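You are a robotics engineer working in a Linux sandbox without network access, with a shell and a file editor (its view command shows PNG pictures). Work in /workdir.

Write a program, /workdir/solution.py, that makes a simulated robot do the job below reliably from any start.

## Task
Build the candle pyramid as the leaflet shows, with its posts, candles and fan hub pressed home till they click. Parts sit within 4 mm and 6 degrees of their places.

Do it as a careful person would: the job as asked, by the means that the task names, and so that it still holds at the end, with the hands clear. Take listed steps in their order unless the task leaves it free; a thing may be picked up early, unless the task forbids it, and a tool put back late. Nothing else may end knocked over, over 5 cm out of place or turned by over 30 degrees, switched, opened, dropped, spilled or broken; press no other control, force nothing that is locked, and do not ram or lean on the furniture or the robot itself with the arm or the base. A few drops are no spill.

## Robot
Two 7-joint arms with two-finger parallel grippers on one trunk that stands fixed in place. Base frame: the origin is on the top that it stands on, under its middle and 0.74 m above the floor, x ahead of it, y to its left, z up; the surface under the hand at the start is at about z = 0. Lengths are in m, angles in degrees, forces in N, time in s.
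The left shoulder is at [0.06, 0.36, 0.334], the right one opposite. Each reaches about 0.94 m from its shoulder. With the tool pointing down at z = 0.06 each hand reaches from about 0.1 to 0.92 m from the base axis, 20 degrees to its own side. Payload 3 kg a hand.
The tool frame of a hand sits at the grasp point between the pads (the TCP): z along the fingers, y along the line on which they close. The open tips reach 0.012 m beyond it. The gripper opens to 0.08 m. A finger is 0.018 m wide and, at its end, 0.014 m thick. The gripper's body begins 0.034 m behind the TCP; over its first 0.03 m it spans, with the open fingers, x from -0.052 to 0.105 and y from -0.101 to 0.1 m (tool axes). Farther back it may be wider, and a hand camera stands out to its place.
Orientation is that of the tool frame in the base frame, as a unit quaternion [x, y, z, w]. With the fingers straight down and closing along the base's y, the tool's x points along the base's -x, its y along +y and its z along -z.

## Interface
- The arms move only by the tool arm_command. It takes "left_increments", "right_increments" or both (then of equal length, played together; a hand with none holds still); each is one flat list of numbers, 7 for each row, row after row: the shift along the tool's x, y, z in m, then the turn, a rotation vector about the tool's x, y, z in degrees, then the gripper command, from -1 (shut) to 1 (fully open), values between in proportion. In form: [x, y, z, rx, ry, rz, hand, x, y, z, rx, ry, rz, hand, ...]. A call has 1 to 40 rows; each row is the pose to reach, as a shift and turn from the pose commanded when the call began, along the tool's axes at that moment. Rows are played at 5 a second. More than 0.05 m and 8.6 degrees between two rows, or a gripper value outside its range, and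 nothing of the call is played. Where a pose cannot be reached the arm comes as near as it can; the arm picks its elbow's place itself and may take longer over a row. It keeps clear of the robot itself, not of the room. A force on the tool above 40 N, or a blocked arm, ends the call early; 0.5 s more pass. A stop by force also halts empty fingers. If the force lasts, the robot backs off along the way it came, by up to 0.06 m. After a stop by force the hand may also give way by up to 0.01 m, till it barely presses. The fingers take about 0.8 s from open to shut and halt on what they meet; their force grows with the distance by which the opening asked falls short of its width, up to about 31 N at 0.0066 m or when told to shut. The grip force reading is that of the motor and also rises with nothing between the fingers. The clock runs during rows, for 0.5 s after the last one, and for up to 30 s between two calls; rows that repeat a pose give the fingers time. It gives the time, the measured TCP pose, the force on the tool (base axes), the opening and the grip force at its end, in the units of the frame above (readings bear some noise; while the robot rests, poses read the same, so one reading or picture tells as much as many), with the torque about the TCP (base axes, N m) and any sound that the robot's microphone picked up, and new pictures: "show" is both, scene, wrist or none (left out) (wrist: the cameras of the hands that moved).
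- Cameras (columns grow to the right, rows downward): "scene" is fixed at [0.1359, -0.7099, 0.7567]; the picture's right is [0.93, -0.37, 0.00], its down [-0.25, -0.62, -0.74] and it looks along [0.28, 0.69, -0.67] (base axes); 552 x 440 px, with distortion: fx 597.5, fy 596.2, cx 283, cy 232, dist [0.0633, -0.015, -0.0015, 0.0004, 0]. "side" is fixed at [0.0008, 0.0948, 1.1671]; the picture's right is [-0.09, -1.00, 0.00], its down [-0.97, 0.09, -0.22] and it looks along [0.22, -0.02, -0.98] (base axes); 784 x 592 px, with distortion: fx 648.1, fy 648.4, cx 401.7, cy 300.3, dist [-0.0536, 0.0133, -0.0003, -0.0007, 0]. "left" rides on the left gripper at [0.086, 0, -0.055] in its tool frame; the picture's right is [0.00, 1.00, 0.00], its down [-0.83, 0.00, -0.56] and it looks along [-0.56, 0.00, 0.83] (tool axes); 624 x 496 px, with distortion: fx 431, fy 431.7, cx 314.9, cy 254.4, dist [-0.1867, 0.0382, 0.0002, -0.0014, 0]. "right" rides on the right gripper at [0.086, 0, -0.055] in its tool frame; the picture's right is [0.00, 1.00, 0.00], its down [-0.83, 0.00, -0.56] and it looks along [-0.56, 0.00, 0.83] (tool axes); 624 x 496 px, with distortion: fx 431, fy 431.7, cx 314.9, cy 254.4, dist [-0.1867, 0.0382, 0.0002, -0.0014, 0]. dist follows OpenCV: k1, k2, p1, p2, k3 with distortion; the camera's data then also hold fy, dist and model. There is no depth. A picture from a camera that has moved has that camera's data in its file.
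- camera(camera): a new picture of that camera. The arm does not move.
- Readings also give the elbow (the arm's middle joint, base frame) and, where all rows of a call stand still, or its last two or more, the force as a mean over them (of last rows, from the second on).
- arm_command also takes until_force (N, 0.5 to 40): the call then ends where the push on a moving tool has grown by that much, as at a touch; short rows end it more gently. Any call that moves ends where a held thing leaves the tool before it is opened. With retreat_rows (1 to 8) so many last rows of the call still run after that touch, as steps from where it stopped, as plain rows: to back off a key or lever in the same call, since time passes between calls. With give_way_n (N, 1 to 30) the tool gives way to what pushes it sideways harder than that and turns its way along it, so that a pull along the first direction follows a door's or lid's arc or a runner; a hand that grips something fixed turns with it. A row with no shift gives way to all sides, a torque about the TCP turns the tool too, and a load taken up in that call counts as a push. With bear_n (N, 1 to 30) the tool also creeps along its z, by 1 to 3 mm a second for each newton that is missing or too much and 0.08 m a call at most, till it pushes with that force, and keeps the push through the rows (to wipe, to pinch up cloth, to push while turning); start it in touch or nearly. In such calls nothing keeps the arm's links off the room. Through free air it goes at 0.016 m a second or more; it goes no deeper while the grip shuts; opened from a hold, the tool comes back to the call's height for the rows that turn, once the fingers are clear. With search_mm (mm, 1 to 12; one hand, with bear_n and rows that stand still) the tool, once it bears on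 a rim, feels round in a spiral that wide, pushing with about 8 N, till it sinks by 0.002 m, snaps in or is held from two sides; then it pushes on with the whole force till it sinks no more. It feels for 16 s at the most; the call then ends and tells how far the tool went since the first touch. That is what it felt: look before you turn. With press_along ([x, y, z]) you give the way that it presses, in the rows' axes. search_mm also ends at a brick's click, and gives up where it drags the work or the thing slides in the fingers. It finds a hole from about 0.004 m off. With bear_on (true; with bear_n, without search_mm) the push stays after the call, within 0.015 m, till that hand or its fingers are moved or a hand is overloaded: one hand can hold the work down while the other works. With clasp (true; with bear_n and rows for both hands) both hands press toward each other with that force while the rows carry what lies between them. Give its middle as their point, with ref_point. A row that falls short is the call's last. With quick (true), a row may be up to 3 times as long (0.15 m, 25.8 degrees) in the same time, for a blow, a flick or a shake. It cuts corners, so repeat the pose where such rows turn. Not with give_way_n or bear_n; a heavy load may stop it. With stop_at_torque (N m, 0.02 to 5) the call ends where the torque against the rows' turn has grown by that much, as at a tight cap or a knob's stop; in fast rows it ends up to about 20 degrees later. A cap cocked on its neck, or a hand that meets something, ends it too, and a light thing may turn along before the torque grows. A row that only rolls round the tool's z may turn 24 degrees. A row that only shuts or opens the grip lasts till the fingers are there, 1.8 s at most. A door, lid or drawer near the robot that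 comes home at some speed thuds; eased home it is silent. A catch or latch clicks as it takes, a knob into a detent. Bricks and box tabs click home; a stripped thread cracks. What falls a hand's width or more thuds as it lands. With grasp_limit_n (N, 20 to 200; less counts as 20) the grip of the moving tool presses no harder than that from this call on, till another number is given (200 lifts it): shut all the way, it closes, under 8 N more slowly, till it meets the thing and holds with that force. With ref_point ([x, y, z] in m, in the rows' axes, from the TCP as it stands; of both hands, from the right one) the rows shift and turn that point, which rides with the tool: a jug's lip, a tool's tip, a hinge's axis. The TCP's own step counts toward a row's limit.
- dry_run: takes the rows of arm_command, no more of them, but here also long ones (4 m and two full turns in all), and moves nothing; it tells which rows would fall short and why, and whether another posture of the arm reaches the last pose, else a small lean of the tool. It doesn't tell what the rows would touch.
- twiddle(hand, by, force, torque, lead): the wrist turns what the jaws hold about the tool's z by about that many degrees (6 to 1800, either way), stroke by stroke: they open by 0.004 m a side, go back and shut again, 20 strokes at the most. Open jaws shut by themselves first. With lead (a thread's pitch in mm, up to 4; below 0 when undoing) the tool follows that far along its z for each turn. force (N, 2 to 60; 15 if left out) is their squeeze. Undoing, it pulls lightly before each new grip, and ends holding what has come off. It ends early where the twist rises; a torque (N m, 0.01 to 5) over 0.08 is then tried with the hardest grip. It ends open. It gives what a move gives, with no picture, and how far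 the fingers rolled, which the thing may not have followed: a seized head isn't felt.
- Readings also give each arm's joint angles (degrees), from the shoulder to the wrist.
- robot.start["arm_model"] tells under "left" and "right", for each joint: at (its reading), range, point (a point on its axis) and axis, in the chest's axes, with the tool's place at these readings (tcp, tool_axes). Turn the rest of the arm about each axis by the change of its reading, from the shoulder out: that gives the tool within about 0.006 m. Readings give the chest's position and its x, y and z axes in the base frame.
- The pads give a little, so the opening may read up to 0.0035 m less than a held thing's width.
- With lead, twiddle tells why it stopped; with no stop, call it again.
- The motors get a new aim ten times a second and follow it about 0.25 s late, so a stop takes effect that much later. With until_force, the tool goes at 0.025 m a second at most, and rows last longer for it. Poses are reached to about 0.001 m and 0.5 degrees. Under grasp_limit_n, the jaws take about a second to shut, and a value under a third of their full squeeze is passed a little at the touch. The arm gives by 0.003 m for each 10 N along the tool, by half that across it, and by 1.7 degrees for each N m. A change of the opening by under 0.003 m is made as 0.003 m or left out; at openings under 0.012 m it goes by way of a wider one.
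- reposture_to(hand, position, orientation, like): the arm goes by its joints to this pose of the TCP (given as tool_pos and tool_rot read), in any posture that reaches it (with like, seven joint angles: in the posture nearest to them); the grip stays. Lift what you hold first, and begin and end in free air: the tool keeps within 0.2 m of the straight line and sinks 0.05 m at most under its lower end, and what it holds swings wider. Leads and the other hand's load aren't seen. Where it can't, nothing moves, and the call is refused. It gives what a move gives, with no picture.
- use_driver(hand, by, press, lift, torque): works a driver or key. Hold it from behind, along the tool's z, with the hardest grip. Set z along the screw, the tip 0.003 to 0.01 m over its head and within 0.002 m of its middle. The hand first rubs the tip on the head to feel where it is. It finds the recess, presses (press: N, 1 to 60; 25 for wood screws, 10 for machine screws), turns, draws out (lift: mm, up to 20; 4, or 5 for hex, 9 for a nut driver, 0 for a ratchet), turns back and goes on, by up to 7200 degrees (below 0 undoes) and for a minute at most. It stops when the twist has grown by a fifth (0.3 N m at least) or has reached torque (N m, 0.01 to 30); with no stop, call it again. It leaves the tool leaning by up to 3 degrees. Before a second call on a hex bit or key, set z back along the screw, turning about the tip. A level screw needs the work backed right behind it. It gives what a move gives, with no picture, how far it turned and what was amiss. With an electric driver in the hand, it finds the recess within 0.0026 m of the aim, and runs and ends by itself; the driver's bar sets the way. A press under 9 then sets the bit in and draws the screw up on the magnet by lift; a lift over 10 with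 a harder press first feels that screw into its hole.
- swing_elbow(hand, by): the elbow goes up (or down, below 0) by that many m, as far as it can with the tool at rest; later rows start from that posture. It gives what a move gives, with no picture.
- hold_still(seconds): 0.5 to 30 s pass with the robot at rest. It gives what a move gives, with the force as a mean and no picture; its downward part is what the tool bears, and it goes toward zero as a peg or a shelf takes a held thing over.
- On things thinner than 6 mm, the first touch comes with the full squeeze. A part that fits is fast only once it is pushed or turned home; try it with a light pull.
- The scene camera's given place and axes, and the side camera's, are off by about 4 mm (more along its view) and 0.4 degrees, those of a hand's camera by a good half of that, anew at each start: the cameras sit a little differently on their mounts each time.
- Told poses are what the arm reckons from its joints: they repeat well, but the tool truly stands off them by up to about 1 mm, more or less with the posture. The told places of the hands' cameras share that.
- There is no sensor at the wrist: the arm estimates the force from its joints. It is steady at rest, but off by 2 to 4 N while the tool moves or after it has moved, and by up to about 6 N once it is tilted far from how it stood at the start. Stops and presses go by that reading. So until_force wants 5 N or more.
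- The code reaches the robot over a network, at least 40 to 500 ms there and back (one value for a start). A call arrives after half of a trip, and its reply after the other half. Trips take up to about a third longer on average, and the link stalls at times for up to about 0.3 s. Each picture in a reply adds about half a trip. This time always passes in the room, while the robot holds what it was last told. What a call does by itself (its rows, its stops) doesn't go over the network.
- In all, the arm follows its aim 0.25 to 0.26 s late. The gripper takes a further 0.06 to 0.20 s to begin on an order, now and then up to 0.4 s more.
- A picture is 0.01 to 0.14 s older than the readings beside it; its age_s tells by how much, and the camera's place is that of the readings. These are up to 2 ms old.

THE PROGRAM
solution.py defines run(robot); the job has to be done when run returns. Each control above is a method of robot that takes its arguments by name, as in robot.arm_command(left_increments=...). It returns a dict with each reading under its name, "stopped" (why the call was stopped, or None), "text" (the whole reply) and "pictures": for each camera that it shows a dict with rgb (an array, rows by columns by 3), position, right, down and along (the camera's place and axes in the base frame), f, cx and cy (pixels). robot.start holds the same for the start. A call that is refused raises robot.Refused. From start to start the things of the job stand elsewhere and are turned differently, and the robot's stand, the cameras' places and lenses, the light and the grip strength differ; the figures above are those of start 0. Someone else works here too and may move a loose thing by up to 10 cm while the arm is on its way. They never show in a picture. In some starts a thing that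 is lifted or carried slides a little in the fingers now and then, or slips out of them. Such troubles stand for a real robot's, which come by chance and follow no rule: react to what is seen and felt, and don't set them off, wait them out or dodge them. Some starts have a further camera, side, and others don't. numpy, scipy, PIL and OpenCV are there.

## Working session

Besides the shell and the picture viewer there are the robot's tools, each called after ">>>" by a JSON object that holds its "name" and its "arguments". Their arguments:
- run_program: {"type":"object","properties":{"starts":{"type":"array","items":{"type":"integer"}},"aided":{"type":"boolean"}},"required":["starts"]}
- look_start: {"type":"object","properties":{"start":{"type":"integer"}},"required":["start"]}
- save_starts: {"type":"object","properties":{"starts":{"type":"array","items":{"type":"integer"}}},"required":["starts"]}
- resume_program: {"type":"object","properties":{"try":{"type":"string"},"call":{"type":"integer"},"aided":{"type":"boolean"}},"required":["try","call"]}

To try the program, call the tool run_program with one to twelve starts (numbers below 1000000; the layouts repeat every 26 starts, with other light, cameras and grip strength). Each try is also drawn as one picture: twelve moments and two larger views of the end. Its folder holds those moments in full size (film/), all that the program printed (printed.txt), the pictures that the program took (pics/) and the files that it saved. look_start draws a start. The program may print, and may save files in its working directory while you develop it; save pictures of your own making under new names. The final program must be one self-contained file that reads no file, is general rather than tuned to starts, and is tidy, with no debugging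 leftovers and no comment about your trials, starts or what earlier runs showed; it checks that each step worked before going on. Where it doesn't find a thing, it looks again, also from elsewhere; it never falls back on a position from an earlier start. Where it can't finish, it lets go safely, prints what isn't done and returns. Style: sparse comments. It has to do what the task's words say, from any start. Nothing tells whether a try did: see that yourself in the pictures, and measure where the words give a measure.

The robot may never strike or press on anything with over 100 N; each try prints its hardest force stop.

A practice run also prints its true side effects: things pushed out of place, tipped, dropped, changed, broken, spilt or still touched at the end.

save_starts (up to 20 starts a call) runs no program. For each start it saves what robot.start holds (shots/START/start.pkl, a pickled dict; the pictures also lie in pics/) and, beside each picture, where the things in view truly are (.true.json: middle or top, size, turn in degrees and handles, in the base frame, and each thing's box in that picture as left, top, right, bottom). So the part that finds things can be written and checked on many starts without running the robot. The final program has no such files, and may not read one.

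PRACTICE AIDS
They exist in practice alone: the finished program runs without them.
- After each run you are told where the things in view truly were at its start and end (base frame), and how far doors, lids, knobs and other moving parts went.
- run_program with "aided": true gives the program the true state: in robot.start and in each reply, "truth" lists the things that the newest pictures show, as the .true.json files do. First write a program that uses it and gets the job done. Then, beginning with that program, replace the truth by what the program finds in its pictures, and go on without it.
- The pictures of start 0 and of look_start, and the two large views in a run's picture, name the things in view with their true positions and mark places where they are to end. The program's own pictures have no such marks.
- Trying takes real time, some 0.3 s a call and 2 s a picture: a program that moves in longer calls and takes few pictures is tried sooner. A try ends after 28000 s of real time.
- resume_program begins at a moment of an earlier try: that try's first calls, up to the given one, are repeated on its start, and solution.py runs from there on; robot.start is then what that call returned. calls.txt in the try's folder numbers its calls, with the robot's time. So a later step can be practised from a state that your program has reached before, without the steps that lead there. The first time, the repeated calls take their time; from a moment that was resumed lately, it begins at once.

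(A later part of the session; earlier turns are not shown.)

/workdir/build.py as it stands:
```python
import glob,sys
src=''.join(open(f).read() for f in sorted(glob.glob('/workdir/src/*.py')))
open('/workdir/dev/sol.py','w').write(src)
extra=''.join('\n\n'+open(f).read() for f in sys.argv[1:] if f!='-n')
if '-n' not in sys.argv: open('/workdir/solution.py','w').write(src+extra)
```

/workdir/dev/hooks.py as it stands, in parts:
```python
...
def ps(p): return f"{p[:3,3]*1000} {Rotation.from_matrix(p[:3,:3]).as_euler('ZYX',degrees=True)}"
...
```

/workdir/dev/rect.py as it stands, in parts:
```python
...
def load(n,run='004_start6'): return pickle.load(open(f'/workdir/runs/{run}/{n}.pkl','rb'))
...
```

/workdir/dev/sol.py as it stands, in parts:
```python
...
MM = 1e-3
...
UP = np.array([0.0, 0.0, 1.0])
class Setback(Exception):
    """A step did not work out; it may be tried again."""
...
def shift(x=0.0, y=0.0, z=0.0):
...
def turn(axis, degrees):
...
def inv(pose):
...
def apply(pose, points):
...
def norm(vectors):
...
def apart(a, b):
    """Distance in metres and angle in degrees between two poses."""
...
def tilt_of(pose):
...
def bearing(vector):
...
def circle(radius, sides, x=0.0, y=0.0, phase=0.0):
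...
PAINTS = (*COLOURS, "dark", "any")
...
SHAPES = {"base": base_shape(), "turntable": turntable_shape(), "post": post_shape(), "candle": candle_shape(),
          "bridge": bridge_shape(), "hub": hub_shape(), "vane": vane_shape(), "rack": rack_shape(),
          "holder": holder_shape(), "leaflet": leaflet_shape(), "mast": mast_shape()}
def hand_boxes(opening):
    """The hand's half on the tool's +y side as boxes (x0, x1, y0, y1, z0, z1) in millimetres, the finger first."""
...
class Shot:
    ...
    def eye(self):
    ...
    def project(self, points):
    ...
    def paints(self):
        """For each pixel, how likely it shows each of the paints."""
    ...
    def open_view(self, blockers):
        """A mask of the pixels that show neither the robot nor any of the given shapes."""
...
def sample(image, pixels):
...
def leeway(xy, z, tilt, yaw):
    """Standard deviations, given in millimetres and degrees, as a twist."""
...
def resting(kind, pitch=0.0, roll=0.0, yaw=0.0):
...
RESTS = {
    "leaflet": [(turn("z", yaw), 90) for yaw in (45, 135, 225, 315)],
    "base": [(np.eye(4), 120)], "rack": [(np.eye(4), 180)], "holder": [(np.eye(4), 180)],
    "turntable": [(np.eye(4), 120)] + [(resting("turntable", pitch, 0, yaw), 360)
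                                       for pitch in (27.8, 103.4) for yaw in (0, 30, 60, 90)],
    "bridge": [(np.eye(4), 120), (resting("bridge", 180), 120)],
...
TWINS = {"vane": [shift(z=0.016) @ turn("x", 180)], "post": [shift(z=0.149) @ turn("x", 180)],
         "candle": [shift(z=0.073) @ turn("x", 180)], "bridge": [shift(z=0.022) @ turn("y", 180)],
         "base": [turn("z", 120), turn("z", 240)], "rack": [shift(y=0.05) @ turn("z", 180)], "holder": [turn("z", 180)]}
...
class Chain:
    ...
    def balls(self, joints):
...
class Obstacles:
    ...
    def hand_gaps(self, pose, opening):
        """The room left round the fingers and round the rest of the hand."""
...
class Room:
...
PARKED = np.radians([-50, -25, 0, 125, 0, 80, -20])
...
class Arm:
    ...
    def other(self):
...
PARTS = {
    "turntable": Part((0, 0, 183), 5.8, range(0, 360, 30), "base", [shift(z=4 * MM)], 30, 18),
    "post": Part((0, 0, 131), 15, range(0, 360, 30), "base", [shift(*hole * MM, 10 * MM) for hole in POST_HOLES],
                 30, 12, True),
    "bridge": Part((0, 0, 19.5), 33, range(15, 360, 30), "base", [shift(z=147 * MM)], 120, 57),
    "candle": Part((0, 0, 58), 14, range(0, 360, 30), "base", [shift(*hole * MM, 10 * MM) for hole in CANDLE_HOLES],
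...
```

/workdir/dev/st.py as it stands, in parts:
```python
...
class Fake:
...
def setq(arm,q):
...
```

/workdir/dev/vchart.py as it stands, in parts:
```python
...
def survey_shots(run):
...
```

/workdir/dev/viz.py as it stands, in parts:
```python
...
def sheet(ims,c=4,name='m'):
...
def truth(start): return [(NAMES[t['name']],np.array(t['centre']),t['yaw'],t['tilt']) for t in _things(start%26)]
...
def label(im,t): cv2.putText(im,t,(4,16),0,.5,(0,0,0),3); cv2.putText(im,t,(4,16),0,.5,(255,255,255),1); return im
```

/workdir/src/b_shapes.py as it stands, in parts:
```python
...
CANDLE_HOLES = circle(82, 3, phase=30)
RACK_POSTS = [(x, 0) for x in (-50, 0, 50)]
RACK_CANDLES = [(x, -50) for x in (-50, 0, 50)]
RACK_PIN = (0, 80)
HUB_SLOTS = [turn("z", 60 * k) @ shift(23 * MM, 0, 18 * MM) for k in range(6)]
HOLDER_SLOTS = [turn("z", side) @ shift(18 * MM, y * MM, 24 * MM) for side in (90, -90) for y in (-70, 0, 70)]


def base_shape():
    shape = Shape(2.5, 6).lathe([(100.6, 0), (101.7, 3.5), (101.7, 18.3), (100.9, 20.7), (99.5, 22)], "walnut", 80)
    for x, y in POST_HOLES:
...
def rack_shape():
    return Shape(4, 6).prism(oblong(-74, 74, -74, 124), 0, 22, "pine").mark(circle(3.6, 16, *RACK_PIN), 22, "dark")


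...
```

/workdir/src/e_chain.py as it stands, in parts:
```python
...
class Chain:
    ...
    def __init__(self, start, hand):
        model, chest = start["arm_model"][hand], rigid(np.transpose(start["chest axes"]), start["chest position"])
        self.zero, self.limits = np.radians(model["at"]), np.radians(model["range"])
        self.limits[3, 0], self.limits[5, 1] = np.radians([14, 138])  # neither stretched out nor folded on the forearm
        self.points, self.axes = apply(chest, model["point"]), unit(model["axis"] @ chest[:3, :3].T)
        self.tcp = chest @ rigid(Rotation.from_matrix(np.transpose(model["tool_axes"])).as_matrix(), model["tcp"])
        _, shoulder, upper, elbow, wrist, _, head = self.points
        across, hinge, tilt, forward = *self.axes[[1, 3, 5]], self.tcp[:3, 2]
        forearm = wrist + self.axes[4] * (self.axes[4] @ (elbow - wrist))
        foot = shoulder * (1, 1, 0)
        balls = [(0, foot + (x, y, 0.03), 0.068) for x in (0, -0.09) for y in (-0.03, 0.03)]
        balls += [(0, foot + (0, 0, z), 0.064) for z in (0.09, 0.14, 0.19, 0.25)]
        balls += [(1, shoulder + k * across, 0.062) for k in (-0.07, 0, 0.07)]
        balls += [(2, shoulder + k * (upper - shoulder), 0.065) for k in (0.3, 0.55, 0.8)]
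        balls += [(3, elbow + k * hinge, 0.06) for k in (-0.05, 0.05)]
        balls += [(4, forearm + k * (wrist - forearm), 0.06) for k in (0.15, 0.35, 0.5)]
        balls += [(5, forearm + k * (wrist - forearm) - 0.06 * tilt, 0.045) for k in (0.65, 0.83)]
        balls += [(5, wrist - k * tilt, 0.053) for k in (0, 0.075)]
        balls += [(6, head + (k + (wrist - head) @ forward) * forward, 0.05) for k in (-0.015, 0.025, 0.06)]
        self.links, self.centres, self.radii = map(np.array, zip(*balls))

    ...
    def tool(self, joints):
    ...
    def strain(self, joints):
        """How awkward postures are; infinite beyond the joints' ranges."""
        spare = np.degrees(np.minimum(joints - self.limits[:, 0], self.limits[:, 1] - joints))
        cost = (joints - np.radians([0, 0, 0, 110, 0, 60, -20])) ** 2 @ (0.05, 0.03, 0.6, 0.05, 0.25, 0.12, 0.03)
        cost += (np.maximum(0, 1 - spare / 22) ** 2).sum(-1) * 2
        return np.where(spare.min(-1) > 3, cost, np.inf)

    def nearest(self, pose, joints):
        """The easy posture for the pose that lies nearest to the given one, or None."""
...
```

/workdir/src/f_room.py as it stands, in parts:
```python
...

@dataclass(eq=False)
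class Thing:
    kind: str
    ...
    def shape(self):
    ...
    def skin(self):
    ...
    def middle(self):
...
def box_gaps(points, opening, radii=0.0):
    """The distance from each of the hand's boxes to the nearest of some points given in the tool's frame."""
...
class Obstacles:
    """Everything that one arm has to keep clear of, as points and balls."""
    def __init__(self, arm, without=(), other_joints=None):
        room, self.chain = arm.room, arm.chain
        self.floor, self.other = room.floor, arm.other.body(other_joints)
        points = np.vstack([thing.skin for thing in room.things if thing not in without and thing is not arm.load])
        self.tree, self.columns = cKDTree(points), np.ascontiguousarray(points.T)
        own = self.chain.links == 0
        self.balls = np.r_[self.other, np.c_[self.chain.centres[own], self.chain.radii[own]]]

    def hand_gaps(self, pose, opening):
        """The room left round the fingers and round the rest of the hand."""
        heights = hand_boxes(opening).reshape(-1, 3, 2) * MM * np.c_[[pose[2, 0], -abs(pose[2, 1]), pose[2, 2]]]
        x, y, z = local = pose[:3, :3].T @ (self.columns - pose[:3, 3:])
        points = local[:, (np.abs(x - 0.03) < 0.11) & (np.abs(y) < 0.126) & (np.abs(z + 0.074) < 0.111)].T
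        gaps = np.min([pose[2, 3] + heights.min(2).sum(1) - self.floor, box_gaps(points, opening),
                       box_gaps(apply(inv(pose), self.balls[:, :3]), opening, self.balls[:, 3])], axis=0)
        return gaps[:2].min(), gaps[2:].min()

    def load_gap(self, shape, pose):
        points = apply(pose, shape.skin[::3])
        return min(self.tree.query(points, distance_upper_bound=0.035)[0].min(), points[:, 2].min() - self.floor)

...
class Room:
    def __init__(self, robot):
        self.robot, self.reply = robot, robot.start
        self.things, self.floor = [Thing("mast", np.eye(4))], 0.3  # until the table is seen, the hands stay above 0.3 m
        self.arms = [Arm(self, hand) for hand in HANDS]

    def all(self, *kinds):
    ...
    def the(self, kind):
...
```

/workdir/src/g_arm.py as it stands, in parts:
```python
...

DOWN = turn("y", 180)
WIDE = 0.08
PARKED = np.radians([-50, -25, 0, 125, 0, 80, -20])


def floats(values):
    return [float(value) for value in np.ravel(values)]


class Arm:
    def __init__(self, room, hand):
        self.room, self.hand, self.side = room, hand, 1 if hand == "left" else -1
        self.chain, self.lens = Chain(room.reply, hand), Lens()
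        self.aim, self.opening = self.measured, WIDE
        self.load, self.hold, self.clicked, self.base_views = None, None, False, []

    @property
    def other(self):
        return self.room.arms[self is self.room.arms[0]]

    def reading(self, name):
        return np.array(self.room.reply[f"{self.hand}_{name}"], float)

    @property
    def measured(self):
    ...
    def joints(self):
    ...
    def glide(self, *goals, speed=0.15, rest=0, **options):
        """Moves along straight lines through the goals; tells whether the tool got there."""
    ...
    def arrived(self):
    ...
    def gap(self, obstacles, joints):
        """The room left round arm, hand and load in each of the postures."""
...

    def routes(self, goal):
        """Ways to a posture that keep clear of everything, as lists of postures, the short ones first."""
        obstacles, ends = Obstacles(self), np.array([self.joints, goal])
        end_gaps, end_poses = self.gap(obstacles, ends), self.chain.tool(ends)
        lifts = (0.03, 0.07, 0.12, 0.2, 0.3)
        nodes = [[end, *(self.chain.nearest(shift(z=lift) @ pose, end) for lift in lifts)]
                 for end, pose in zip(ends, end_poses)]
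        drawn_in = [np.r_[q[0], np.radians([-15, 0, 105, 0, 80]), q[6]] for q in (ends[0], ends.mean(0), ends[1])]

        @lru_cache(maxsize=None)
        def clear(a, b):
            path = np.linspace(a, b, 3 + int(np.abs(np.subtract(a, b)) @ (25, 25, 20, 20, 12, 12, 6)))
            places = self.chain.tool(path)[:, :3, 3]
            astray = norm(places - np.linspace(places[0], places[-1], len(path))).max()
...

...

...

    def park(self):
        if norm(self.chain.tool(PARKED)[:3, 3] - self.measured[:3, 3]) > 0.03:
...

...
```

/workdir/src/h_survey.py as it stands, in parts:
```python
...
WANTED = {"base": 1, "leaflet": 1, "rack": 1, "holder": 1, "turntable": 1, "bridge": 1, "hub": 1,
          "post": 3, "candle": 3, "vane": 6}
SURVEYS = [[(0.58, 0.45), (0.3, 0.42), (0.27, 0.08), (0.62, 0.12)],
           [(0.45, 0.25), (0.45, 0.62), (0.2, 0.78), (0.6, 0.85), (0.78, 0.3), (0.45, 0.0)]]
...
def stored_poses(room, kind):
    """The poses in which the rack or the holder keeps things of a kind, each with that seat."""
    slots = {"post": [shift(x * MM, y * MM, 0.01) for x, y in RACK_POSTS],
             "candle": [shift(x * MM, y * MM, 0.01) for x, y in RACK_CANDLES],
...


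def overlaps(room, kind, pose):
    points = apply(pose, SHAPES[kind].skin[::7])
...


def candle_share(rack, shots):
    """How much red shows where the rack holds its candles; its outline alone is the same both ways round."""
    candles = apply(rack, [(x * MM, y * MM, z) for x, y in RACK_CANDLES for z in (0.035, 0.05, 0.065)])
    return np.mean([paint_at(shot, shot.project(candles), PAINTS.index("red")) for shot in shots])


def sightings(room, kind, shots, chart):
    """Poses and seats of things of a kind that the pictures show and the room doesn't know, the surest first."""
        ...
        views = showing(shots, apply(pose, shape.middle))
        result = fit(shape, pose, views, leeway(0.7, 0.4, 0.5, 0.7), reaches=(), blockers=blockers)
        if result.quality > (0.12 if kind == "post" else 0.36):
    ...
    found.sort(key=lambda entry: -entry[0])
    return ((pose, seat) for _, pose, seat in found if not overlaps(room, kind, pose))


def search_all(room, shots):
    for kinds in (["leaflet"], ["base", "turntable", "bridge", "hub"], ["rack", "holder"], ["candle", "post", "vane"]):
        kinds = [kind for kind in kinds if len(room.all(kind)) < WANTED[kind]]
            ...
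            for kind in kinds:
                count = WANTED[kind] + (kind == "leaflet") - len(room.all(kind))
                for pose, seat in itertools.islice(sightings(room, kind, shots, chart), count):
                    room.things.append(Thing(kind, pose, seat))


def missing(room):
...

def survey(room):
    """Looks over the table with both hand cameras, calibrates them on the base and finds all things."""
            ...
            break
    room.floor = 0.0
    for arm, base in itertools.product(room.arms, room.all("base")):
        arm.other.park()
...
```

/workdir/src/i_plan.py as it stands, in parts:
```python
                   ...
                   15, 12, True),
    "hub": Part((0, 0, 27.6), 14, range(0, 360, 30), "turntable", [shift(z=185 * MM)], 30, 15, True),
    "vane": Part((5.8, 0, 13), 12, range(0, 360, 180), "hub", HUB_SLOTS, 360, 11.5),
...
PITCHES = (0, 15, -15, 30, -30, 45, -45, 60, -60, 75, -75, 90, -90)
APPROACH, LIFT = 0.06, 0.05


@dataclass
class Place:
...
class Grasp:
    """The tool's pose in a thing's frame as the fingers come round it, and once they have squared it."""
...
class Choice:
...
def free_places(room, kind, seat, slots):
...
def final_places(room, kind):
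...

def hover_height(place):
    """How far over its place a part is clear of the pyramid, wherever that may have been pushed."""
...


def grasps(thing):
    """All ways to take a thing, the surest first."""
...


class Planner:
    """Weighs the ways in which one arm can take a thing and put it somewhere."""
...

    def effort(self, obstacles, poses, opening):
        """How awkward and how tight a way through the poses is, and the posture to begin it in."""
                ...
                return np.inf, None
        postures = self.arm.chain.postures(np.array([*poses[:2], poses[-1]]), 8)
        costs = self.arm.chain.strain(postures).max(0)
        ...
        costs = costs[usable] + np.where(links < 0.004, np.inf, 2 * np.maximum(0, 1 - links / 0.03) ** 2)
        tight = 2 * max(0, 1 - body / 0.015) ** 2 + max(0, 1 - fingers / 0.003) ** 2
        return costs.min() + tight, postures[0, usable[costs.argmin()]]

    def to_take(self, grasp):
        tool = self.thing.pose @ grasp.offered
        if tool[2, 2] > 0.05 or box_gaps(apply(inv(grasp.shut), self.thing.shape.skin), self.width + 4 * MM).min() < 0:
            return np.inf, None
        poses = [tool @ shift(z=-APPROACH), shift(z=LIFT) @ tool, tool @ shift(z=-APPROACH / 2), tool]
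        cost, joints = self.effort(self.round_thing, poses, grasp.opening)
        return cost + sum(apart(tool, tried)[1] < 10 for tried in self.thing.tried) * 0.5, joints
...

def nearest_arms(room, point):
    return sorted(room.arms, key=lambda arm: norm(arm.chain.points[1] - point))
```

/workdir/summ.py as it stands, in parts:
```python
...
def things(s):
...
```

View /workdir/v/m.png

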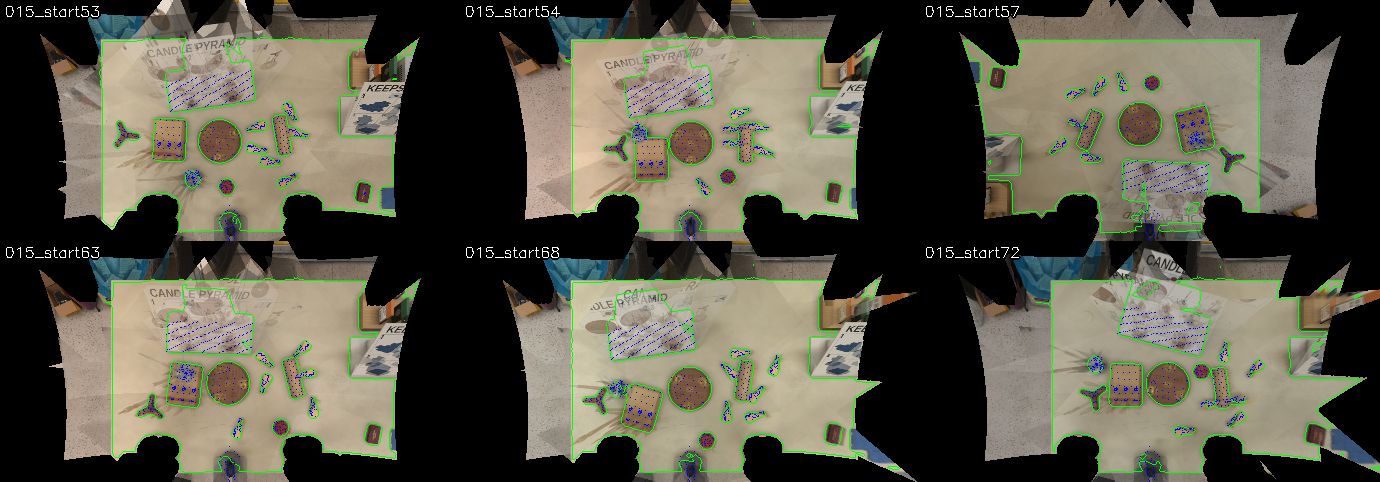

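```bash
cd /workdir && cat > dev/ed.py <<'EOF'
def sub(f,a,b):
    f='/workdir/src/'+f; s=open(f).read(); assert s.count(a)==1,(f,a,s.count(a)); open(f,'w').write(s.replace(a,b))
def span(f,a,b,new):
    f='/workdir/src/'+f; s=open(f).read(); i=s.index(a); j=s.index(b,i+1) if b else len(s); open(f,'w').write(s[:i]+new+s[j:])
EOF
cd dev; python - <<'EOF'
from ed import *
sub('e_chain.py','''        across, hinge, tilt, forward = *self.axes[[1, 3, 5]], self.tcp[:3, 2]
''','''        across, hinge, forward = *self.axes[[1, 3]], self.tcp[:3, 2]
        inward = self.axes[5] * (-1 if hand == "left" else 1)
''')
sub('e_chain.py','''        balls += [(5, forearm + k * (wrist - forearm) - 0.06 * tilt, 0.045) for k in (0.65, 0.83)]
        balls += [(5, wrist - k * tilt, 0.053) for k in (0, 0.075)]
''','''        balls += [(5, forearm + k * (wrist - forearm) + 0.09 * k * inward, 0.05) for k in (0.55, 0.7, 0.85)]
        balls += [(5, wrist + k * inward, 0.055) for k in (0, 0.04, 0.08)]
''')
sub('e_chain.py','''        return np.where(spare.min(-1) > 3, cost, np.inf)
''','''        cost += (np.maximum(0, np.degrees(joints[..., :2]) - 45) ** 2).sum(-1) / 250
        return np.where(spare.min(-1) > 3, cost, np.inf)
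''')
sub('f_room.py','''        points = np.vstack([thing.skin for thing in room.things if thing not in without and thing is not arm.load])
''','''        points = np.vstack([room.fence] + [thing.skin for thing in room.things if thing not in (*without, arm.load)])
''')
sub('f_room.py','''        self.things, self.floor = [Thing("mast", np.eye(4))], 0.3  # until the table is seen, the hands stay above 0.3 m
''','''        self.things, self.floor, self.fence, self.bare = [Thing("mast", np.eye(4))], TALLEST, *np.zeros((2, 0, 3))
''')
sub('f_room.py','''@dataclass(eq=False)
''','''TALLEST = 0.28  # the height that the arms keep over whatever has not been seen or made out


@dataclass(eq=False)
''')
span('g_arm.py','    def routes(','    def park(','''    def route(self, goal):
        """Postures that lead to the goal, as far clear of everything as can be had; None if there are none."""
        obstacles, ends, rng = Obstacles(self), np.array([self.joints, goal]), np.random.default_rng(0)
        end_gaps, end_poses = self.gap(obstacles, ends), self.chain.tool(ends)
        end_gaps = np.minimum(0.7 * end_gaps, end_gaps - MM)
        nodes = [*ends] + [np.r_[q[0], np.radians([-15, 0, 105, 0, 80]), q[6]] for q in (*ends, ends.mean(0))]
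        for end, pose in zip(ends, end_poses):
            away = [shift(z=lift) @ pose for lift in (0.04, 0.1, 0.2, 0.3)] + [pose @ shift(z=-0.07)]
            nodes += [node for step in away if (node := self.chain.nearest(step, end)) is not None]

        def clear(a, b):
            path = np.linspace(a, b, 3 + int(np.abs(a - b) @ SWEEP / (0.008 + margin)))
            leads = norm(self.chain.tool(path)[:, None, :3, 3] - end_poses[:, :3, 3])
            wanted = np.minimum(end_gaps + 5 * margin * leads, margin).min(1)
            return all(self.gap(obstacles, path[k:k + 1])[0] > wanted[k] for k in rng.permutation(len(path)))

        for margin in (0.022, 0.012, 0.006):
            if route := shortest_way(nodes, clear):
                return route
            scattered = rng.choice(nodes, 120) + rng.normal(size=(120, 7)) * rng.uniform(0.05, 0.5, (120, 1))
            scattered = scattered[np.isfinite(self.chain.strain(scattered))]
            nodes += list(scattered[self.gap(obstacles, scattered) > 0.02][:30])
        return None

    def reposture(self, pose, joints):
        try:
            self.room.reply = self.room.robot.reposture_to(
                hand=self.hand, position=floats(pose[:3, 3]), like=floats(np.degrees(joints)),
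                orientation=floats(Rotation.from_matrix(pose[:3, :3]).as_quat()))
        except self.room.robot.Refused:
            way = self.chain.tool(np.linspace(self.joints, joints, 7)[1:-1])
            return np.abs(joints - self.joints)[[2, 4]].max() < 0.7 and self.glide(*way, pose)
        self.aim = self.measured if self.room.reply["stopped"] else pose
        return not self.room.reply["stopped"] and self.arrived()

    def swing(self, pose, joints):
        """Moves the joints straight to a posture, in legs short enough for the tool to stay near a straight line."""
        path = np.linspace(self.joints, joints, 9)
        places = self.chain.tool(path)[:, :3, 3]
        astray, sag = norm(places - np.linspace(*places[::8], 9)).max(), places[::8, 2].min() - places[:, 2].min()
        if astray > 0.15 or sag > 0.03:
            return self.swing(self.chain.tool(path[4]), path[4]) and self.swing(pose, joints)
        return self.reposture(pose, joints)

    def travel(self, pose, joints=None):
        """Takes the tool to a pose through free air, in the posture nearest to the given one."""
        goal = self.chain.nearest(pose, self.joints if joints is None else joints)
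        route = goal is not None and self.route(goal)
        if not route:
            raise Setback(f"the {self.hand} arm found no way to {pose[:3, 3].round(2)}")
        for target, node in zip([*map(self.chain.tool, route[:-1]), pose], route):
            before = self.aim, self.joints
            if not self.swing(target, node):
                self.swing(*before)
                raise Setback(f"the {self.hand} arm was held up on its way to {pose[:3, 3].round(2)}")

''')
sub('g_arm.py','''def floats(values):
    return [float(value) for value in np.ravel(values)]
''','''def floats(values):
    return [float(value) for value in np.ravel(values)]


def shortest_way(nodes, clear):
    """The shortest chain of clear legs from the first posture to the second, by way of any of the others."""
    lengths = norm((np.array(nodes)[:, None] - nodes) * SWEEP) + 0.15 * (1 - np.eye(len(nodes)))
    queue, reached = [(0.0, 0.0, [0])], set()
    while queue:
        _, length, way = heapq.heappop(queue)
        if way[-1] in reached or len(way) > 1 and not clear(nodes[way[-2]], nodes[way[-1]]):
            continue
        if way[-1] == 1:
            return [nodes[k] for k in way[1:]]
        reached.add(way[-1])
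        for k, total in enumerate(length + lengths[way[-1]]):
            heapq.heappush(queue, (total + lengths[k, 1], total, [*way, k]))
    return None
''')
sub('g_arm.py','''PARKED = np.radians([-50, -25, 0, 125, 0, 80, -20])
''','''PARKED = np.radians([-50, -25, 0, 125, 0, 80, -20])
SWEEP = np.array([0.6, 0.6, 0.5, 0.5, 0.3, 0.3, 0.15])  # how far a radian of each joint moves the hand
''')
sub('g_arm.py','''DOWN = turn("y", 180)
''','')
sub('h_survey.py','''                count = WANTED[kind] + (kind == "leaflet") - len(room.all(kind))
                for pose, seat in itertools.islice(sightings(room, kind, shots, chart), count):
''','''                count = WANTED[kind] - len(room.all(kind))
                for pose, seat in itertools.islice(sightings(room, kind, shots, chart), count):
''')
span('h_survey.py','def overlaps(','def candle_share','''def plausible(room, kind, pose):
    """Whether a thing in this pose would be near enough to the base to belong to the kit, and clear of the others."""
    points, base = apply(pose, SHAPES[kind].skin[::7]), room.the("base")
    if base and norm(points.mean(0) - base.middle) > KIT_SPREAD:
        return False
    others = cKDTree(np.vstack([thing.skin for thing in room.things]))
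    return np.isfinite(others.query(points, distance_upper_bound=0.004)[0]).mean() < 0.3


''')
sub('h_survey.py','if not overlaps(room, kind, pose))','if plausible(room, kind, pose))')
sub('h_survey.py','SURVEYS = ','KIT_SPREAD = 0.66\nSURVEYS = ')
sub('h_survey.py','''leeway(0.7, 0.4, 0.5, 0.7), reaches=(), blockers''','''leeway(1.2, 0.4, 0.5, 0.7), reaches=(6,), blockers''')
sub('h_survey.py','''(["leaflet"], ["base", "turntable", "bridge", "hub"], ["rack"''','''(["base"], ["leaflet"], ["turntable", "bridge", "hub"], ["rack"''')
sub('h_survey.py','''    room.floor = 0.0
''','''    fence_off(room, shots)
''')
sub('h_survey.py','''def survey(room):''','''def fence_off(room, shots):
    """Walls off all that is neither bare table nor close to the kit or to the arms' feet."""
    grid = np.stack(np.meshgrid(np.arange(-0.2, 1.15, 0.007), np.arange(-1.3, 1.3, 0.007), [0.0]), -1)[:, :, 0]
    bare = np.zeros(grid.shape[:2], bool)
    for shot in shots:
        table = shot.paints[..., [PAINTS.index("table"), PAINTS.index("shade")]].sum(-1) * shot.open_view([])
        bare |= ndimage.uniform_filter(sample(table, shot.project(grid)), 3) > 0.6
    footprints = cKDTree(np.vstack([thing.skin[::5, :2] for thing in room.things]))
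    free = bare | np.isfinite(footprints.query(grid[..., :2], distance_upper_bound=0.12)[0])
    for arm in room.arms:
        free |= norm(grid[..., :2] - arm.chain.points[1, :2]) < 0.25
    unknown = ndimage.binary_opening(~free, np.ones((9, 9)))
    rim = grid[unknown & ~ndimage.binary_erosion(unknown, border_value=1)]
    lid = grid[::6, ::6][unknown[::6, ::6]] + UP * TALLEST
    room.fence = np.vstack([lid] + [rim[k % 3::3] + UP * z for k, z in enumerate(np.linspace(0, TALLEST, 19))])
    room.floor, room.bare = 0.0, grid[::6, ::6][ndimage.binary_erosion(bare, iterations=2)[::6, ::6]]


def survey(room):''')
EOF
cd ..; python build.py -n; cat > dev/t_sv.py <<'EOF'
from vchart import *
ims=[]
for run in [r.split('/')[-1] for a in sys.argv[1:] for r in sorted(glob.glob(f'/workdir/runs/{a}*'))]:
    room,shots=survey_shots(run); old=room.things; room.things=old[:1]; t=time.time(); search_all(room,shots); t1=time.time(); fence_off(room,shots)
    T=truth(int(run.split('start')[1])); bad=[(t.kind,t.middle.round(2)) for t in room.things if t.kind in PARTS and min(norm(t.middle-c) for k,c,*_ in T if k==t.kind)>.03]
    print(run,'%.0f %.1f'%(t1-t,time.time()-t1),missing(room),bad,len(room.fence),len(room.bare))
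    im=np.full((240,460,3),255,np.uint8)
    for P,c in [(room.fence,(0,0,255)),(room.bare,(0,160,0))]+[(t.skin[::5],(255,0,0)) for t in room.things]:
        for a,b,_ in P: cv2.circle(im,(int((1.15-b)/.005),int((1.1-a)/.005)),0,c,-1)
    ims.append(label(im,run))
sheet(ims,3)
EOF
cd dev; python t_sv.py 015
```

```text
015_start53 21 0.2 [] [] 6269 426
015_start54 21 0.2 [] [] 6111 448
015_start57 22 0.2 [] [] 5916 411
015_start63 23 0.2 [] [] 6511 440
015_start68 19 0.2 [] [] 6709 426
015_start72 22 0.2 [] [] 7261 431
```

View /workdir/v/m.png

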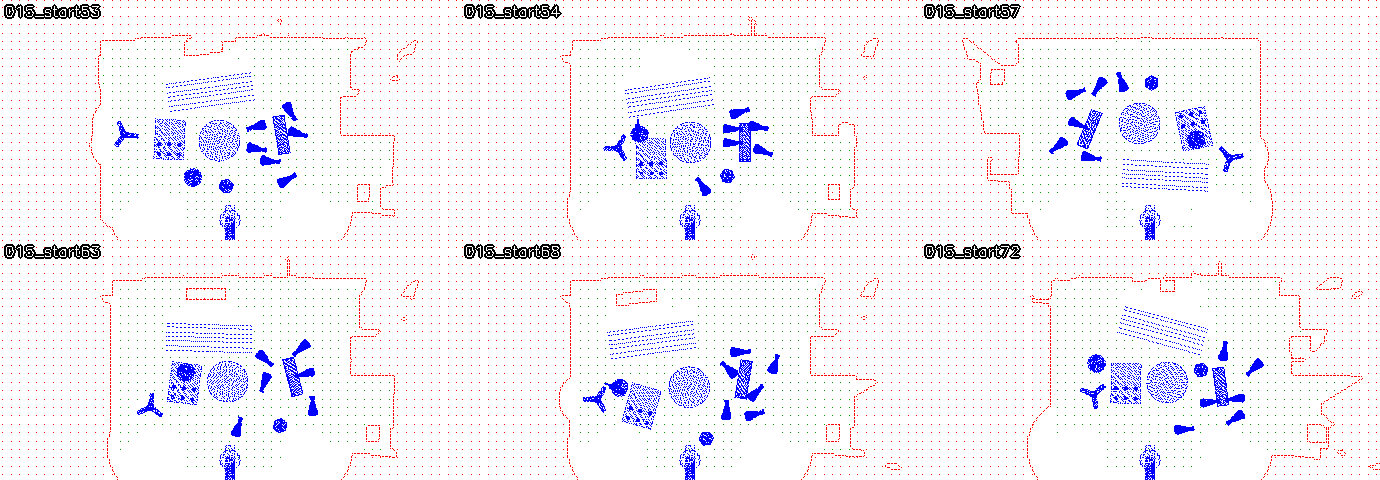

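```bash
cd /workdir/dev; python - <<'EOF'
from ed import *
sub('b_shapes.py','''RACK_POSTS = [(x, 0) for x in (-50, 0, 50)]
RACK_CANDLES = [(x, -50) for x in (-50, 0, 50)]
RACK_PIN = (0, 80)
''','')
sub('b_shapes.py','''for y in (-70, 0, 70)]
''','''for y in (-70, 0, 70)]
STORES = {"post": ("rack", [shift(x, 0, 0.01) for x in (-0.05, 0, 0.05)]), "vane": ("holder", HOLDER_SLOTS),
          "candle": ("rack", [shift(x, -0.05, 0.01) for x in (-0.05, 0, 0.05)]),
          "turntable": ("rack", [shift(0, 0.08, 0.004)])}
''')
sub('b_shapes.py','*RACK_PIN)','0, 80)')
span('h_survey.py','    slots = {"post"','def plausible','''    store, slots = STORES[kind] if kind in ("post", "candle", "vane") else (None, [])
    return [(seat.pose @ slot @ turn("y", 2 * (kind == "vane")), seat) for seat in room.all(store) for slot in slots]


''')
sub('h_survey.py','''[(x * MM, y * MM, z) for x, y in RACK_CANDLES for z in (0.035, 0.05, 0.065)]''','''[slot[:3, 3] + UP * z for slot in STORES["candle"][1] for z in (0.025, 0.04, 0.055)]''')
sub('i_plan.py','(0, 0, 27.6), 14','(0, 0, 28.5), 14')
sub('i_plan.py','''def hover_height(''','''def spare_places(room, thing):
    """Places where a part can wait to be taken in a better way: its holes in the rack, or free spots on the table."""
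    store, slots = STORES.get(thing.kind, (None, []))
    if store == "rack" and room.the(store):
        return free_places(room, thing.kind, room.the(store), slots)
    return table_places(room, thing, resting("vane", 10.8, -18) if thing.kind == "vane" else RESTS[thing.kind][0][0])


def table_places(room, thing, lie):
    others = np.vstack([room.fence] + [other.skin for other in room.things if other is not thing])
    clearance = np.minimum(cKDTree(others[:, :2]).query(room.bare[:, :2])[0], 0.12)
    shoulder = next((arm for arm in room.arms if arm.load), nearest_arms(room, thing.middle)[0]).chain.points[1]
    merit = 10 * clearance - 3 * np.abs(norm((room.bare - shoulder)[:, :2]) - 0.42) - 0.3 * norm(room.bare - thing.middle)
    spots = []
    for spot in room.bare[np.argsort(-merit)]:
        if len(spots) < 3 and all(norm(spot - other) > 0.1 for other in spots):
            spots.append(spot)
    lie = shift(*-apply(lie, thing.shape.middle)[:2], MM - apply(lie, thing.shape.corners)[:, 2].min()) @ lie
    return [Place(None, shift(*spot) @ turn("z", yaw) @ lie) for spot in spots for yaw in range(0, 360, 30)]


def hover_height(''')
span('i_plan.py','    def effort(','        postures = ','''    def effort(self, obstacles, poses, opening, slack=0.0):
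        """How awkward and how tight a way through the poses is, and the posture to begin it in."""
        fingers = body = np.inf
        for pose in poses[::-1]:
            fingers, body = np.minimum((fingers, body), obstacles.hand_gaps(pose, opening))
            if fingers < 0.3 * MM - slack or body < 3 * MM - slack:
                return np.inf, None
''')
sub('i_plan.py','''        tight = 2 * max(0, 1 - body / 0.015) ** 2 + max(0, 1 - fingers / 0.003) ** 2
        return costs.min() + tight, postures''','''        tight = 2 * max(0, 1 - body / 0.015) ** 2 + max(0, 1 - fingers / 0.003) ** 2
        repeats = sum(np.less(apart(poses[-1], tried), (0.02, 10)).all() for tried in self.thing.tried)
        return costs.min() + tight + 0.7 * repeats, postures''')
span('i_plan.py','        cost, joints = self.effort(self.round_thing','def nearest_arms','''        return self.effort(self.round_thing, poses, grasp.opening)

    def to_put(self, hold, places, slack=0.0):
        best, tool_in_thing = Choice(), inv(hold)
        for place in places:
            tool, height = place.pose @ tool_in_thing, hover_height(place)
            key = (tool.round(4) + 0.0).tobytes()
            if key not in self.known:
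                poses = [shift(z=height * share) @ tool for share in (1, 0.6, 0.35, 0.15)] + [tool @ shift(z=-0.025), tool]
                self.known[key] = self.effort(self.round_place, poses, self.width - MM, slack)
            if self.known[key][0] < best.cost:
                best = Choice(*self.known[key], self.arm, None, place)
        return best


def plan_move(room, thing, places, limit=30.0):
    """The arm and the grasp with which a thing gets to one of the places most easily, at a cost under the limit."""
    planners, best = [Planner(arm, thing) for arm in nearest_arms(room, thing.middle)], Choice(limit)
    for grasp, planner in itertools.product(grasps(thing), planners):
        if grasp.cost + 0.3 > best.cost:
            break
        taking, joints = planner.to_take(grasp)
        if grasp.cost + taking + 0.1 < best.cost:
            putting = planner.to_put(inv(grasp.shut), places)
            if grasp.cost + taking + putting.cost < best.cost:
                best = Choice(grasp.cost + taking + putting.cost, joints, planner.arm, grasp, putting.place)
    return best


def plan_fetch(room, thing):
    """The way to take a part to its place or, where that is much easier, to a place where it can be taken anew."""
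    direct = plan_move(room, thing, final_places(room, thing.kind))
    detour = plan_move(room, thing, spare_places(room, thing), direct.cost - DETOUR) if direct.cost > DETOUR else direct
    return detour if detour.arm else direct


def next_part(room, kind):
    places = final_places(room, kind)
    return min((thing for thing in room.all(kind) if not thing.done),
               key=lambda thing: plan_move(room, thing, places, 2.5).cost + len(thing.tried))


''')
sub('i_plan.py','APPROACH, LIFT = 0.06, 0.05\n','APPROACH, LIFT = 0.06, 0.05\nDETOUR = 3.0  # the cost of setting a part down and taking it anew\n')
EOF
cd ..; python build.py -n; cat > dev/t_plan.py <<'EOF'
from st import *
def room_of(L):
    room=Room(Fake(L)); room.things=[]; room.floor=0; T=truth(L)
    for k,p,seat in pickle.load(open(f'/workdir/dev/rooms/{L}.pkl','rb')):
        t=Thing(k,p,seat and room.the(seat))
        if k=='vane' and not seat:
            _,c,yaw,tilt=min((x for x in T if x[0]==k),key=lambda x:norm(x[1]-t.middle))
            if tilt in(32,150):
                p=turn('z',yaw)@(resting('vane',10.8,-30) if tilt==32 else resting('vane',5.4,150)); t.pose=shift(*(t.middle-apply(p,t.shape.middle))[:2])@p
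        room.things.append(t)
    g=np.array([(x,y,0) for x in np.arange(.05,.8,.042) for y in np.arange(-.55,.55,.042)])+(0,room.the('base').pose[1,3],0); room.bare=g[np.minimum(norm(g-(.04,.36,0)),norm(g-(.04,-.36,0)))>.17]
    for a in room.arms: setq(a,PARKED)
    return room
def go(arm,pose,q):
    g=arm.chain.nearest(pose,q); t=time.time(); r=g is not None and arm.route(g)
    if g is not None: setq(arm,g)
    return '' if r and time.time()-t<3 else '(slow)' if r else '(NOWAY)'
def tell(c,kind):
    G=c.grasp.shut; pitch=np.degrees(np.arctan2(-G[2,0],-G[2,2]))
    return ' %s%.1f'%(c.arm.hand[0],c.cost)+('/%d'%round(pitch) if abs(pitch)>1 else '')+('r' if kind=='vane' and G[1,1]>0 else '')
if __name__=='__main__':
  for L in ([int(a) for a in sys.argv[1:]] or sorted(int(f.split('/')[-1][:-4]) for f in glob.glob('/workdir/dev/rooms/*.pkl'))):
    room=room_of(L); t=time.time(); o=''
    for kind in PARTS:
        o+=' |'+kind[:2]
        while any(not x.done for x in room.all(kind)):
            th=next_part(room,kind); c=plan_fetch(room,th); arm=c.arm
            if arm is None or len(th.tried)>2: o+=' NONE'; room.things.remove(th); continue
            o+=tell(c,kind); o+=go(arm.other,arm.other.chain.tool(PARKED),PARKED); room.reply[arm.hand+'_gripper_width']=c.grasp.opening
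            tool=th.pose@c.grasp.offered; o+=go(arm,tool@shift(z=-APPROACH),c.joints); q=arm.chain.nearest(shift(z=LIFT)@tool,arm.joints); setq(arm,q)
            arm.load,arm.hold=th,inv(c.grasp.shut); room.reply[arm.hand+'_gripper_width']=PARTS[kind].width*MM
            p=Planner(arm,th).to_put(arm.hold,[c.place]); o+=go(arm,shift(z=hover_height(c.place))@c.place.pose@c.grasp.shut,p.joints); arm.load=None
            th.pose,th.seat=c.place.pose,c.place.seat; th.done=th.seat is room.the(PARTS[kind].seat)
            if not th.done: o+='>'; th.tried.append(np.eye(4))
    print(L,'%.0fs'%(time.time()-t),o,flush=True)
EOF
ls dev/rooms; cd dev; export OMP_NUM_THREADS=1 OPENBLAS_NUM_THREADS=1; (timeout 560 python t_plan.py 0 2 4 9 10 > /tmp/a.txt 2>&1 &) ; timeout 560 python t_plan.py 12 16 18 20 23; sleep 20; cat /tmp/a.txt
```

```text
0.pkl
10.pkl
12.pkl
16.pkl
18.pkl
2.pkl
20.pkl
23.pkl
4.pkl
9.pkl
12 336s  |tu l2.2/-30 |po l1.9 l2.3/-30 l1.3> l0.6> l0.6> NONE |br l3.0/-30 |ca l2.1/15 l4.0/15 l0.9> l1.2> l0.8> NONE |hu l3.6/-45 |va l2.2 r0.3> r0.8> l3.0 r0.4> NONE l3.1r l0.9> r0.5> l0.4> r0.3> NONE NONE
16 59s  |tu l0.9 |po r0.6 r1.0 r2.5/30 |br l3.2/-15 |ca r2.0/15 r2.2/15 l5.4/-60 |hu l1.0 |va r0.4 r0.7 l1.5 r1.7r r7.1 l3.3
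18 26s  |tu r0.9 |po r0.3 r0.3 r1.3 |br r0.8 |ca r1.0 r1.1 r2.4 |hu r1.6/-15 |va l0.2 l0.3 l0.8r r1.3 l1.7 l2.8
20 32s  |tu r0.3 |po r0.2 r0.5 r0.9 |br r0.7 |ca l1.5 r1.7 r2.1 |hu r0.3 |va r0.3 r0.4 l1.3 r4.0 r3.7 r5.3r
23 46s  |tu r0.3 |po r1.1 r1.4 r2.3/-30 |br l1.0 |ca r1.1 r1.9/15 r1.9/15> r2.1 |hu r0.6 |va r1.1 r1.7r l3.1 l3.4r NONE r4.8
0 68s  |tu r2.1/15 |po r0.5 r1.5 r2.7/15 |br l0.3 |ca r1.8 r2.2/15 l5.3/-45 |hu l0.4 |va l0.4 r1.1 r1.3 l1.7 l3.2 l4.6/-15
2 56s  |tu l0.7 |po r1.0 r1.7 r1.9 |br l2.6/-30 |ca r1.5 r1.7 r2.0/15 |hu l0.8 |va l0.5 r0.8 r1.3 r3.8 l3.7r(slow) r3.2
4 37s  |tu r0.1 |po r0.2 l0.4 r0.8 |br r0.3 |ca l0.9 r0.9 r2.4/15 |hu l0.6 |va l0.4 l0.9r l1.2 l2.4r r4.7/-15 l4.9r
9 28s  |tu r0.1 |po r0.1 r0.3 r1.3 |br r0.1 |ca r0.9 r1.4 r1.7/15 |hu l0.1 |va l0.2 l0.3 l0.5 l0.7 r1.6 l2.5
10 51s  |tu l0.2 |po r0.6 r1.3 r2.6/-30 |br l2.8/-45 |ca r1.7 r2.1/15 r5.6/-45 |hu l1.9/15 |va r0.3 r0.5 l1.0 r2.0 NONE r2.9
```

```bash
cd /workdir/dev; python - <<'EOF'
from ed import *
span('i_plan.py','    direct = plan_move(','def next_part','''    places, before = final_places(room, thing.kind), thing.pose
    direct = plan_move(room, thing, places)
    first = plan_move(room, thing, spare_places(room, thing), direct.cost - DETOUR)
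    if not first.arm or not direct.arm:
        return first if first.arm else direct
    thing.pose = first.place.pose
    second = plan_move(room, thing, places, direct.cost - DETOUR - first.cost)
    thing.pose = before
    return first if second.arm else direct


''')
EOF
cd ..; python build.py -n; cd dev;  export OMP_NUM_THREADS=1 OPENBLAS_NUM_THREADS=1; (timeout 560 python t_plan.py 12 > /tmp/a.txt 2>&1 &) ; cat > t1.py <<'EOF'
from t_plan import *
for L in (10,23):
    room=room_of(L)
    for th in room.all('vane'):
        keep=room.things; room.things=[t for t in keep if t is th or t.kind not in PARTS]
        best=[min(((g.cost+p.to_take(g)[0],g.cost) for g in grasps(th)[:400])) for p in [Planner(a,th) for a in room.arms]]; room.things=keep
        print(L,ps(th.pose),np.array(best).ravel())
    print(ps(room.the('holder').pose))
EOF
python t1.py; sleep 60; cat /tmp/a.txt
```

```text
10 [ 531.45 -381.94   11.75] ypr [-113.    10.8  -30. ] [ inf 0.   0.16 0.  ]
10 [135.39 -20.41  11.75] ypr [ 75.   10.8 -30. ] [inf  0. inf  0.]
10 [ 304.25 -375.96   11.75] ypr [-155.    10.8  -30. ] [6.9  2.5  2.28 0.  ]
10 [ 577.88 -246.08   11.75] ypr [146.   10.8 -30. ] [2.26 0.   0.21 0.  ]
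10 [ 347.85 -196.09   11.75] ypr [ 34.   10.8 -30. ] [0.23 0.   0.5  0.  ]
10 [ 248.76 -226.72   14.41] ypr [-62.05   1.81 -18.52] [0.44 0.   4.48 0.6 ]
[ 382.74 -275.15   -0.98] ypr [ 2.27  0.07 -0.03]
23 [ 179.05 -212.31   11.75] ypr [-96.   10.8 -30. ] [1.98 1.3  2.86 0.  ]
23 [ 441.56 -459.4    11.75] ypr [ 72.   10.8 -30. ] [ inf 0.   1.42 0.6 ]
23 [ 187.56 -164.69   11.75] ypr [178.   10.8 -30. ] [2.19 1.8  3.84 2.8 ]
23 [ 512.79 -213.51   11.75] ypr [ 78.   10.8 -30. ] [0.29 0.   0.85 0.6 ]
23 [ 331.76 -149.55   11.75] ypr [-20.   10.8 -30. ] [0.29 0.   0.21 0.  ]
23 [ 236.91 -409.11    5.64] ypr [ 52.01  -5.93 -23.37] [ inf 0.   4.16 0.7 ]
[ 312.79 -300.67   -3.28] ypr [14.87  0.11 -0.04]
```

```bash
cd /workdir/dev; cat /tmp/a.txt; python - <<'EOF'
from ed import *
span('i_plan.py','def grasps(','class Planner','''def skews(thing):
    """Turns that the closing fingers take out of a vane, so that the hand needn't follow them: cost, turn, width."""
    if thing.kind != "vane" or thing.seat:
        return [(0, np.eye(4), 0)]
    aslant = np.clip(np.degrees(np.arctan(thing.pose[2, 1] / thing.pose[2, 2])), -32, 32)
    block = shift(4 * MM, 0, (8 + 2 * np.sign(thing.pose[2, 2])) * MM)
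    return [(2 * abs(share - 0.65) + abs(yaw) / 12, block @ turn("XZ", (-share * aslant, yaw)) @ inv(block),
             0.2 * abs(share * aslant) + 0.4 * abs(yaw))
            for share in ((0.65, 1, 0.3, 0) if abs(aslant) > 8 else (0.65,)) for yaw in (0, 14, -14, 28, -28)]


def grasps(thing):
    """All ways to take a thing, the surest first."""
    part, found, skewed = PARTS[thing.kind], [], skews(thing)
    downhill = bearing(thing.pose[2]) if tilt_of(thing.pose) > 8 and part.period <= 30 else 0
    side = TWINS["vane"][0] if upside_down(thing) else np.eye(4)
    for azimuth, pitch, shallow in itertools.product(part.azimuths, PITCHES, (0, 2.5, 5, 8)):
        aligned = side @ shift(*np.array(part.pad) * MM) @ turn("ZY", (azimuth + downhill, 180 + pitch))
        shut = aligned @ shift(z=-(3 + shallow) * MM)
        cost = 0.8 * (pitch != 0) + abs(pitch) / 30 + 0.4 * shallow + 0.6 * (thing.kind == "vane" and azimuth == 0)
        if (thing.pose @ shut)[2, 2] < -0.3 and box_gaps(apply(inv(shut), thing.shape.skin), (part.width + 4) * MM).min() > 0:
            found += [Grasp(cost + extra + (margin < 12), skew @ shut, shut, (part.width + margin + wider) * MM)
                      for margin in (12, 6) for extra, skew, wider in skewed]
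    return sorted(found, key=lambda grasp: grasp.cost)


def upside_down(thing):
    return thing.kind == "vane" and thing.pose[2, 2] < 0


''')
sub('i_plan.py','''        if tool[2, 2] > 0.05 or box_gaps(apply(inv(grasp.shut), self.thing.shape.skin), self.width + 4 * MM).min() < 0:
            return np.inf, None
''','')
span('f_room.py','    def hand_gaps','    def load_gap','''    def hand_gaps(self, pose, opening):
        """The room left round the fingers and round the rest of the hand."""
        heights = hand_boxes(opening).reshape(-1, 3, 2) * MM * np.c_[[pose[2, 0], -abs(pose[2, 1]), pose[2, 2]]]
        gaps = pose[2, 3] + heights.min(2).sum(1) - self.floor
        if gaps.min() > -0.003:
            x, y, z = local = pose[:3, :3].T @ (self.near(*(pose[:2, 3] * 10).round()) - pose[:3, 3:])
            points = local[:, (np.abs(x - 0.03) < 0.11) & (np.abs(y) < 0.126) & (np.abs(z + 0.074) < 0.111)].T
            gaps = np.min([gaps, box_gaps(points, opening),
                           box_gaps(apply(inv(pose), self.balls[:, :3]), opening, self.balls[:, 3])], axis=0)
        return gaps[:2].min(), gaps[2:].min()

''')
sub('f_room.py','''        self.tree, self.columns = cKDTree(points), np.ascontiguousarray(points.T)
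''','''        self.tree = cKDTree(points)
        self.near = lru_cache(None)(lambda x, y: points[norm(points[:, :2] - (x / 10, y / 10)) < 0.28].T.copy())
''')
EOF
cd ..; python build.py -n; cd dev;  export OMP_NUM_THREADS=1 OPENBLAS_NUM_THREADS=1; (timeout 500 python t_plan.py 10 0 > /tmp/a.txt 2>&1 &) ; timeout 500 python -m cProfile -s tottime t_plan.py 23 | head -20 | cut -c1-180; sleep 30; cat /tmp/a.txt
```

```text
23 86s  |tu r0.3 |po r1.1 r1.4 r2.3/-30 |br l1.0 |ca r1.1 r1.9/15 l4.9/-60 |hu r0.6 |va r1.1 r1.7r l3.1 l3.4r r9.3/-30r r4.8
         27229123 function calls (27212949 primitive calls) in 88.082 seconds

   Ordered by: internal time

   ncalls  tottime  percall  cumtime  percall filename:lineno(function)
     8558   10.485    0.001   21.870    0.003 sol.py:810(link_gaps)
    37238    7.405    0.000   23.267    0.001 sol.py:795(hand_gaps)
    86154    6.429    0.000   13.422    0.000 sol.py:775(box_gaps)
   344616    5.650    0.000    5.650    0.000 sol.py:778(<genexpr>)
   509472    5.372    0.000    5.372    0.000 {method 'reduce' of 'numpy.ufunc' objects}
   200266    4.760    0.000   14.852    0.000 numeric.py:1556(cross)
     5301    4.309    0.001   20.030    0.004 sol.py:702(postures)
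   136145    3.816    0.000   14.648    0.000 sol.py:641(spin)
  1228475    3.643    0.000    5.703    0.000 numeric.py:1420(normalize_axis_tuple)
   614211    2.501    0.000    9.333    0.000 numeric.py:1482(moveaxis)
      343    2.482    0.007    4.459    0.013 sol.py:786(__init__)
    13391    1.441    0.000   11.532    0.001 sol.py:686(frames)
   416781    1.367    0.000    1.882    0.000 _twodim_base_impl.py:176(eye)
    54637    1.279    0.000    1.945    0.000 _index_tricks_impl.py:344(__getitem__)
10 67s  |tu l0.2 |po r0.6 r1.3 r2.6/-30 |br l2.8/-45 |ca r1.7 r2.1/15 r5.6/-45 |hu l1.9/15 |va r0.3 r0.5 l1.0 r2.0 r7.5/15(slow) r4.2
0 44s  |tu r2.1/15 |po r0.5 r1.5 r2.7/15 |br l0.3 |ca r1.8 r2.2/15 l5.3/-45 |hu l0.4 |va l0.4 r1.1 r1.3 l1.7 l3.2 l4.6/-15
```

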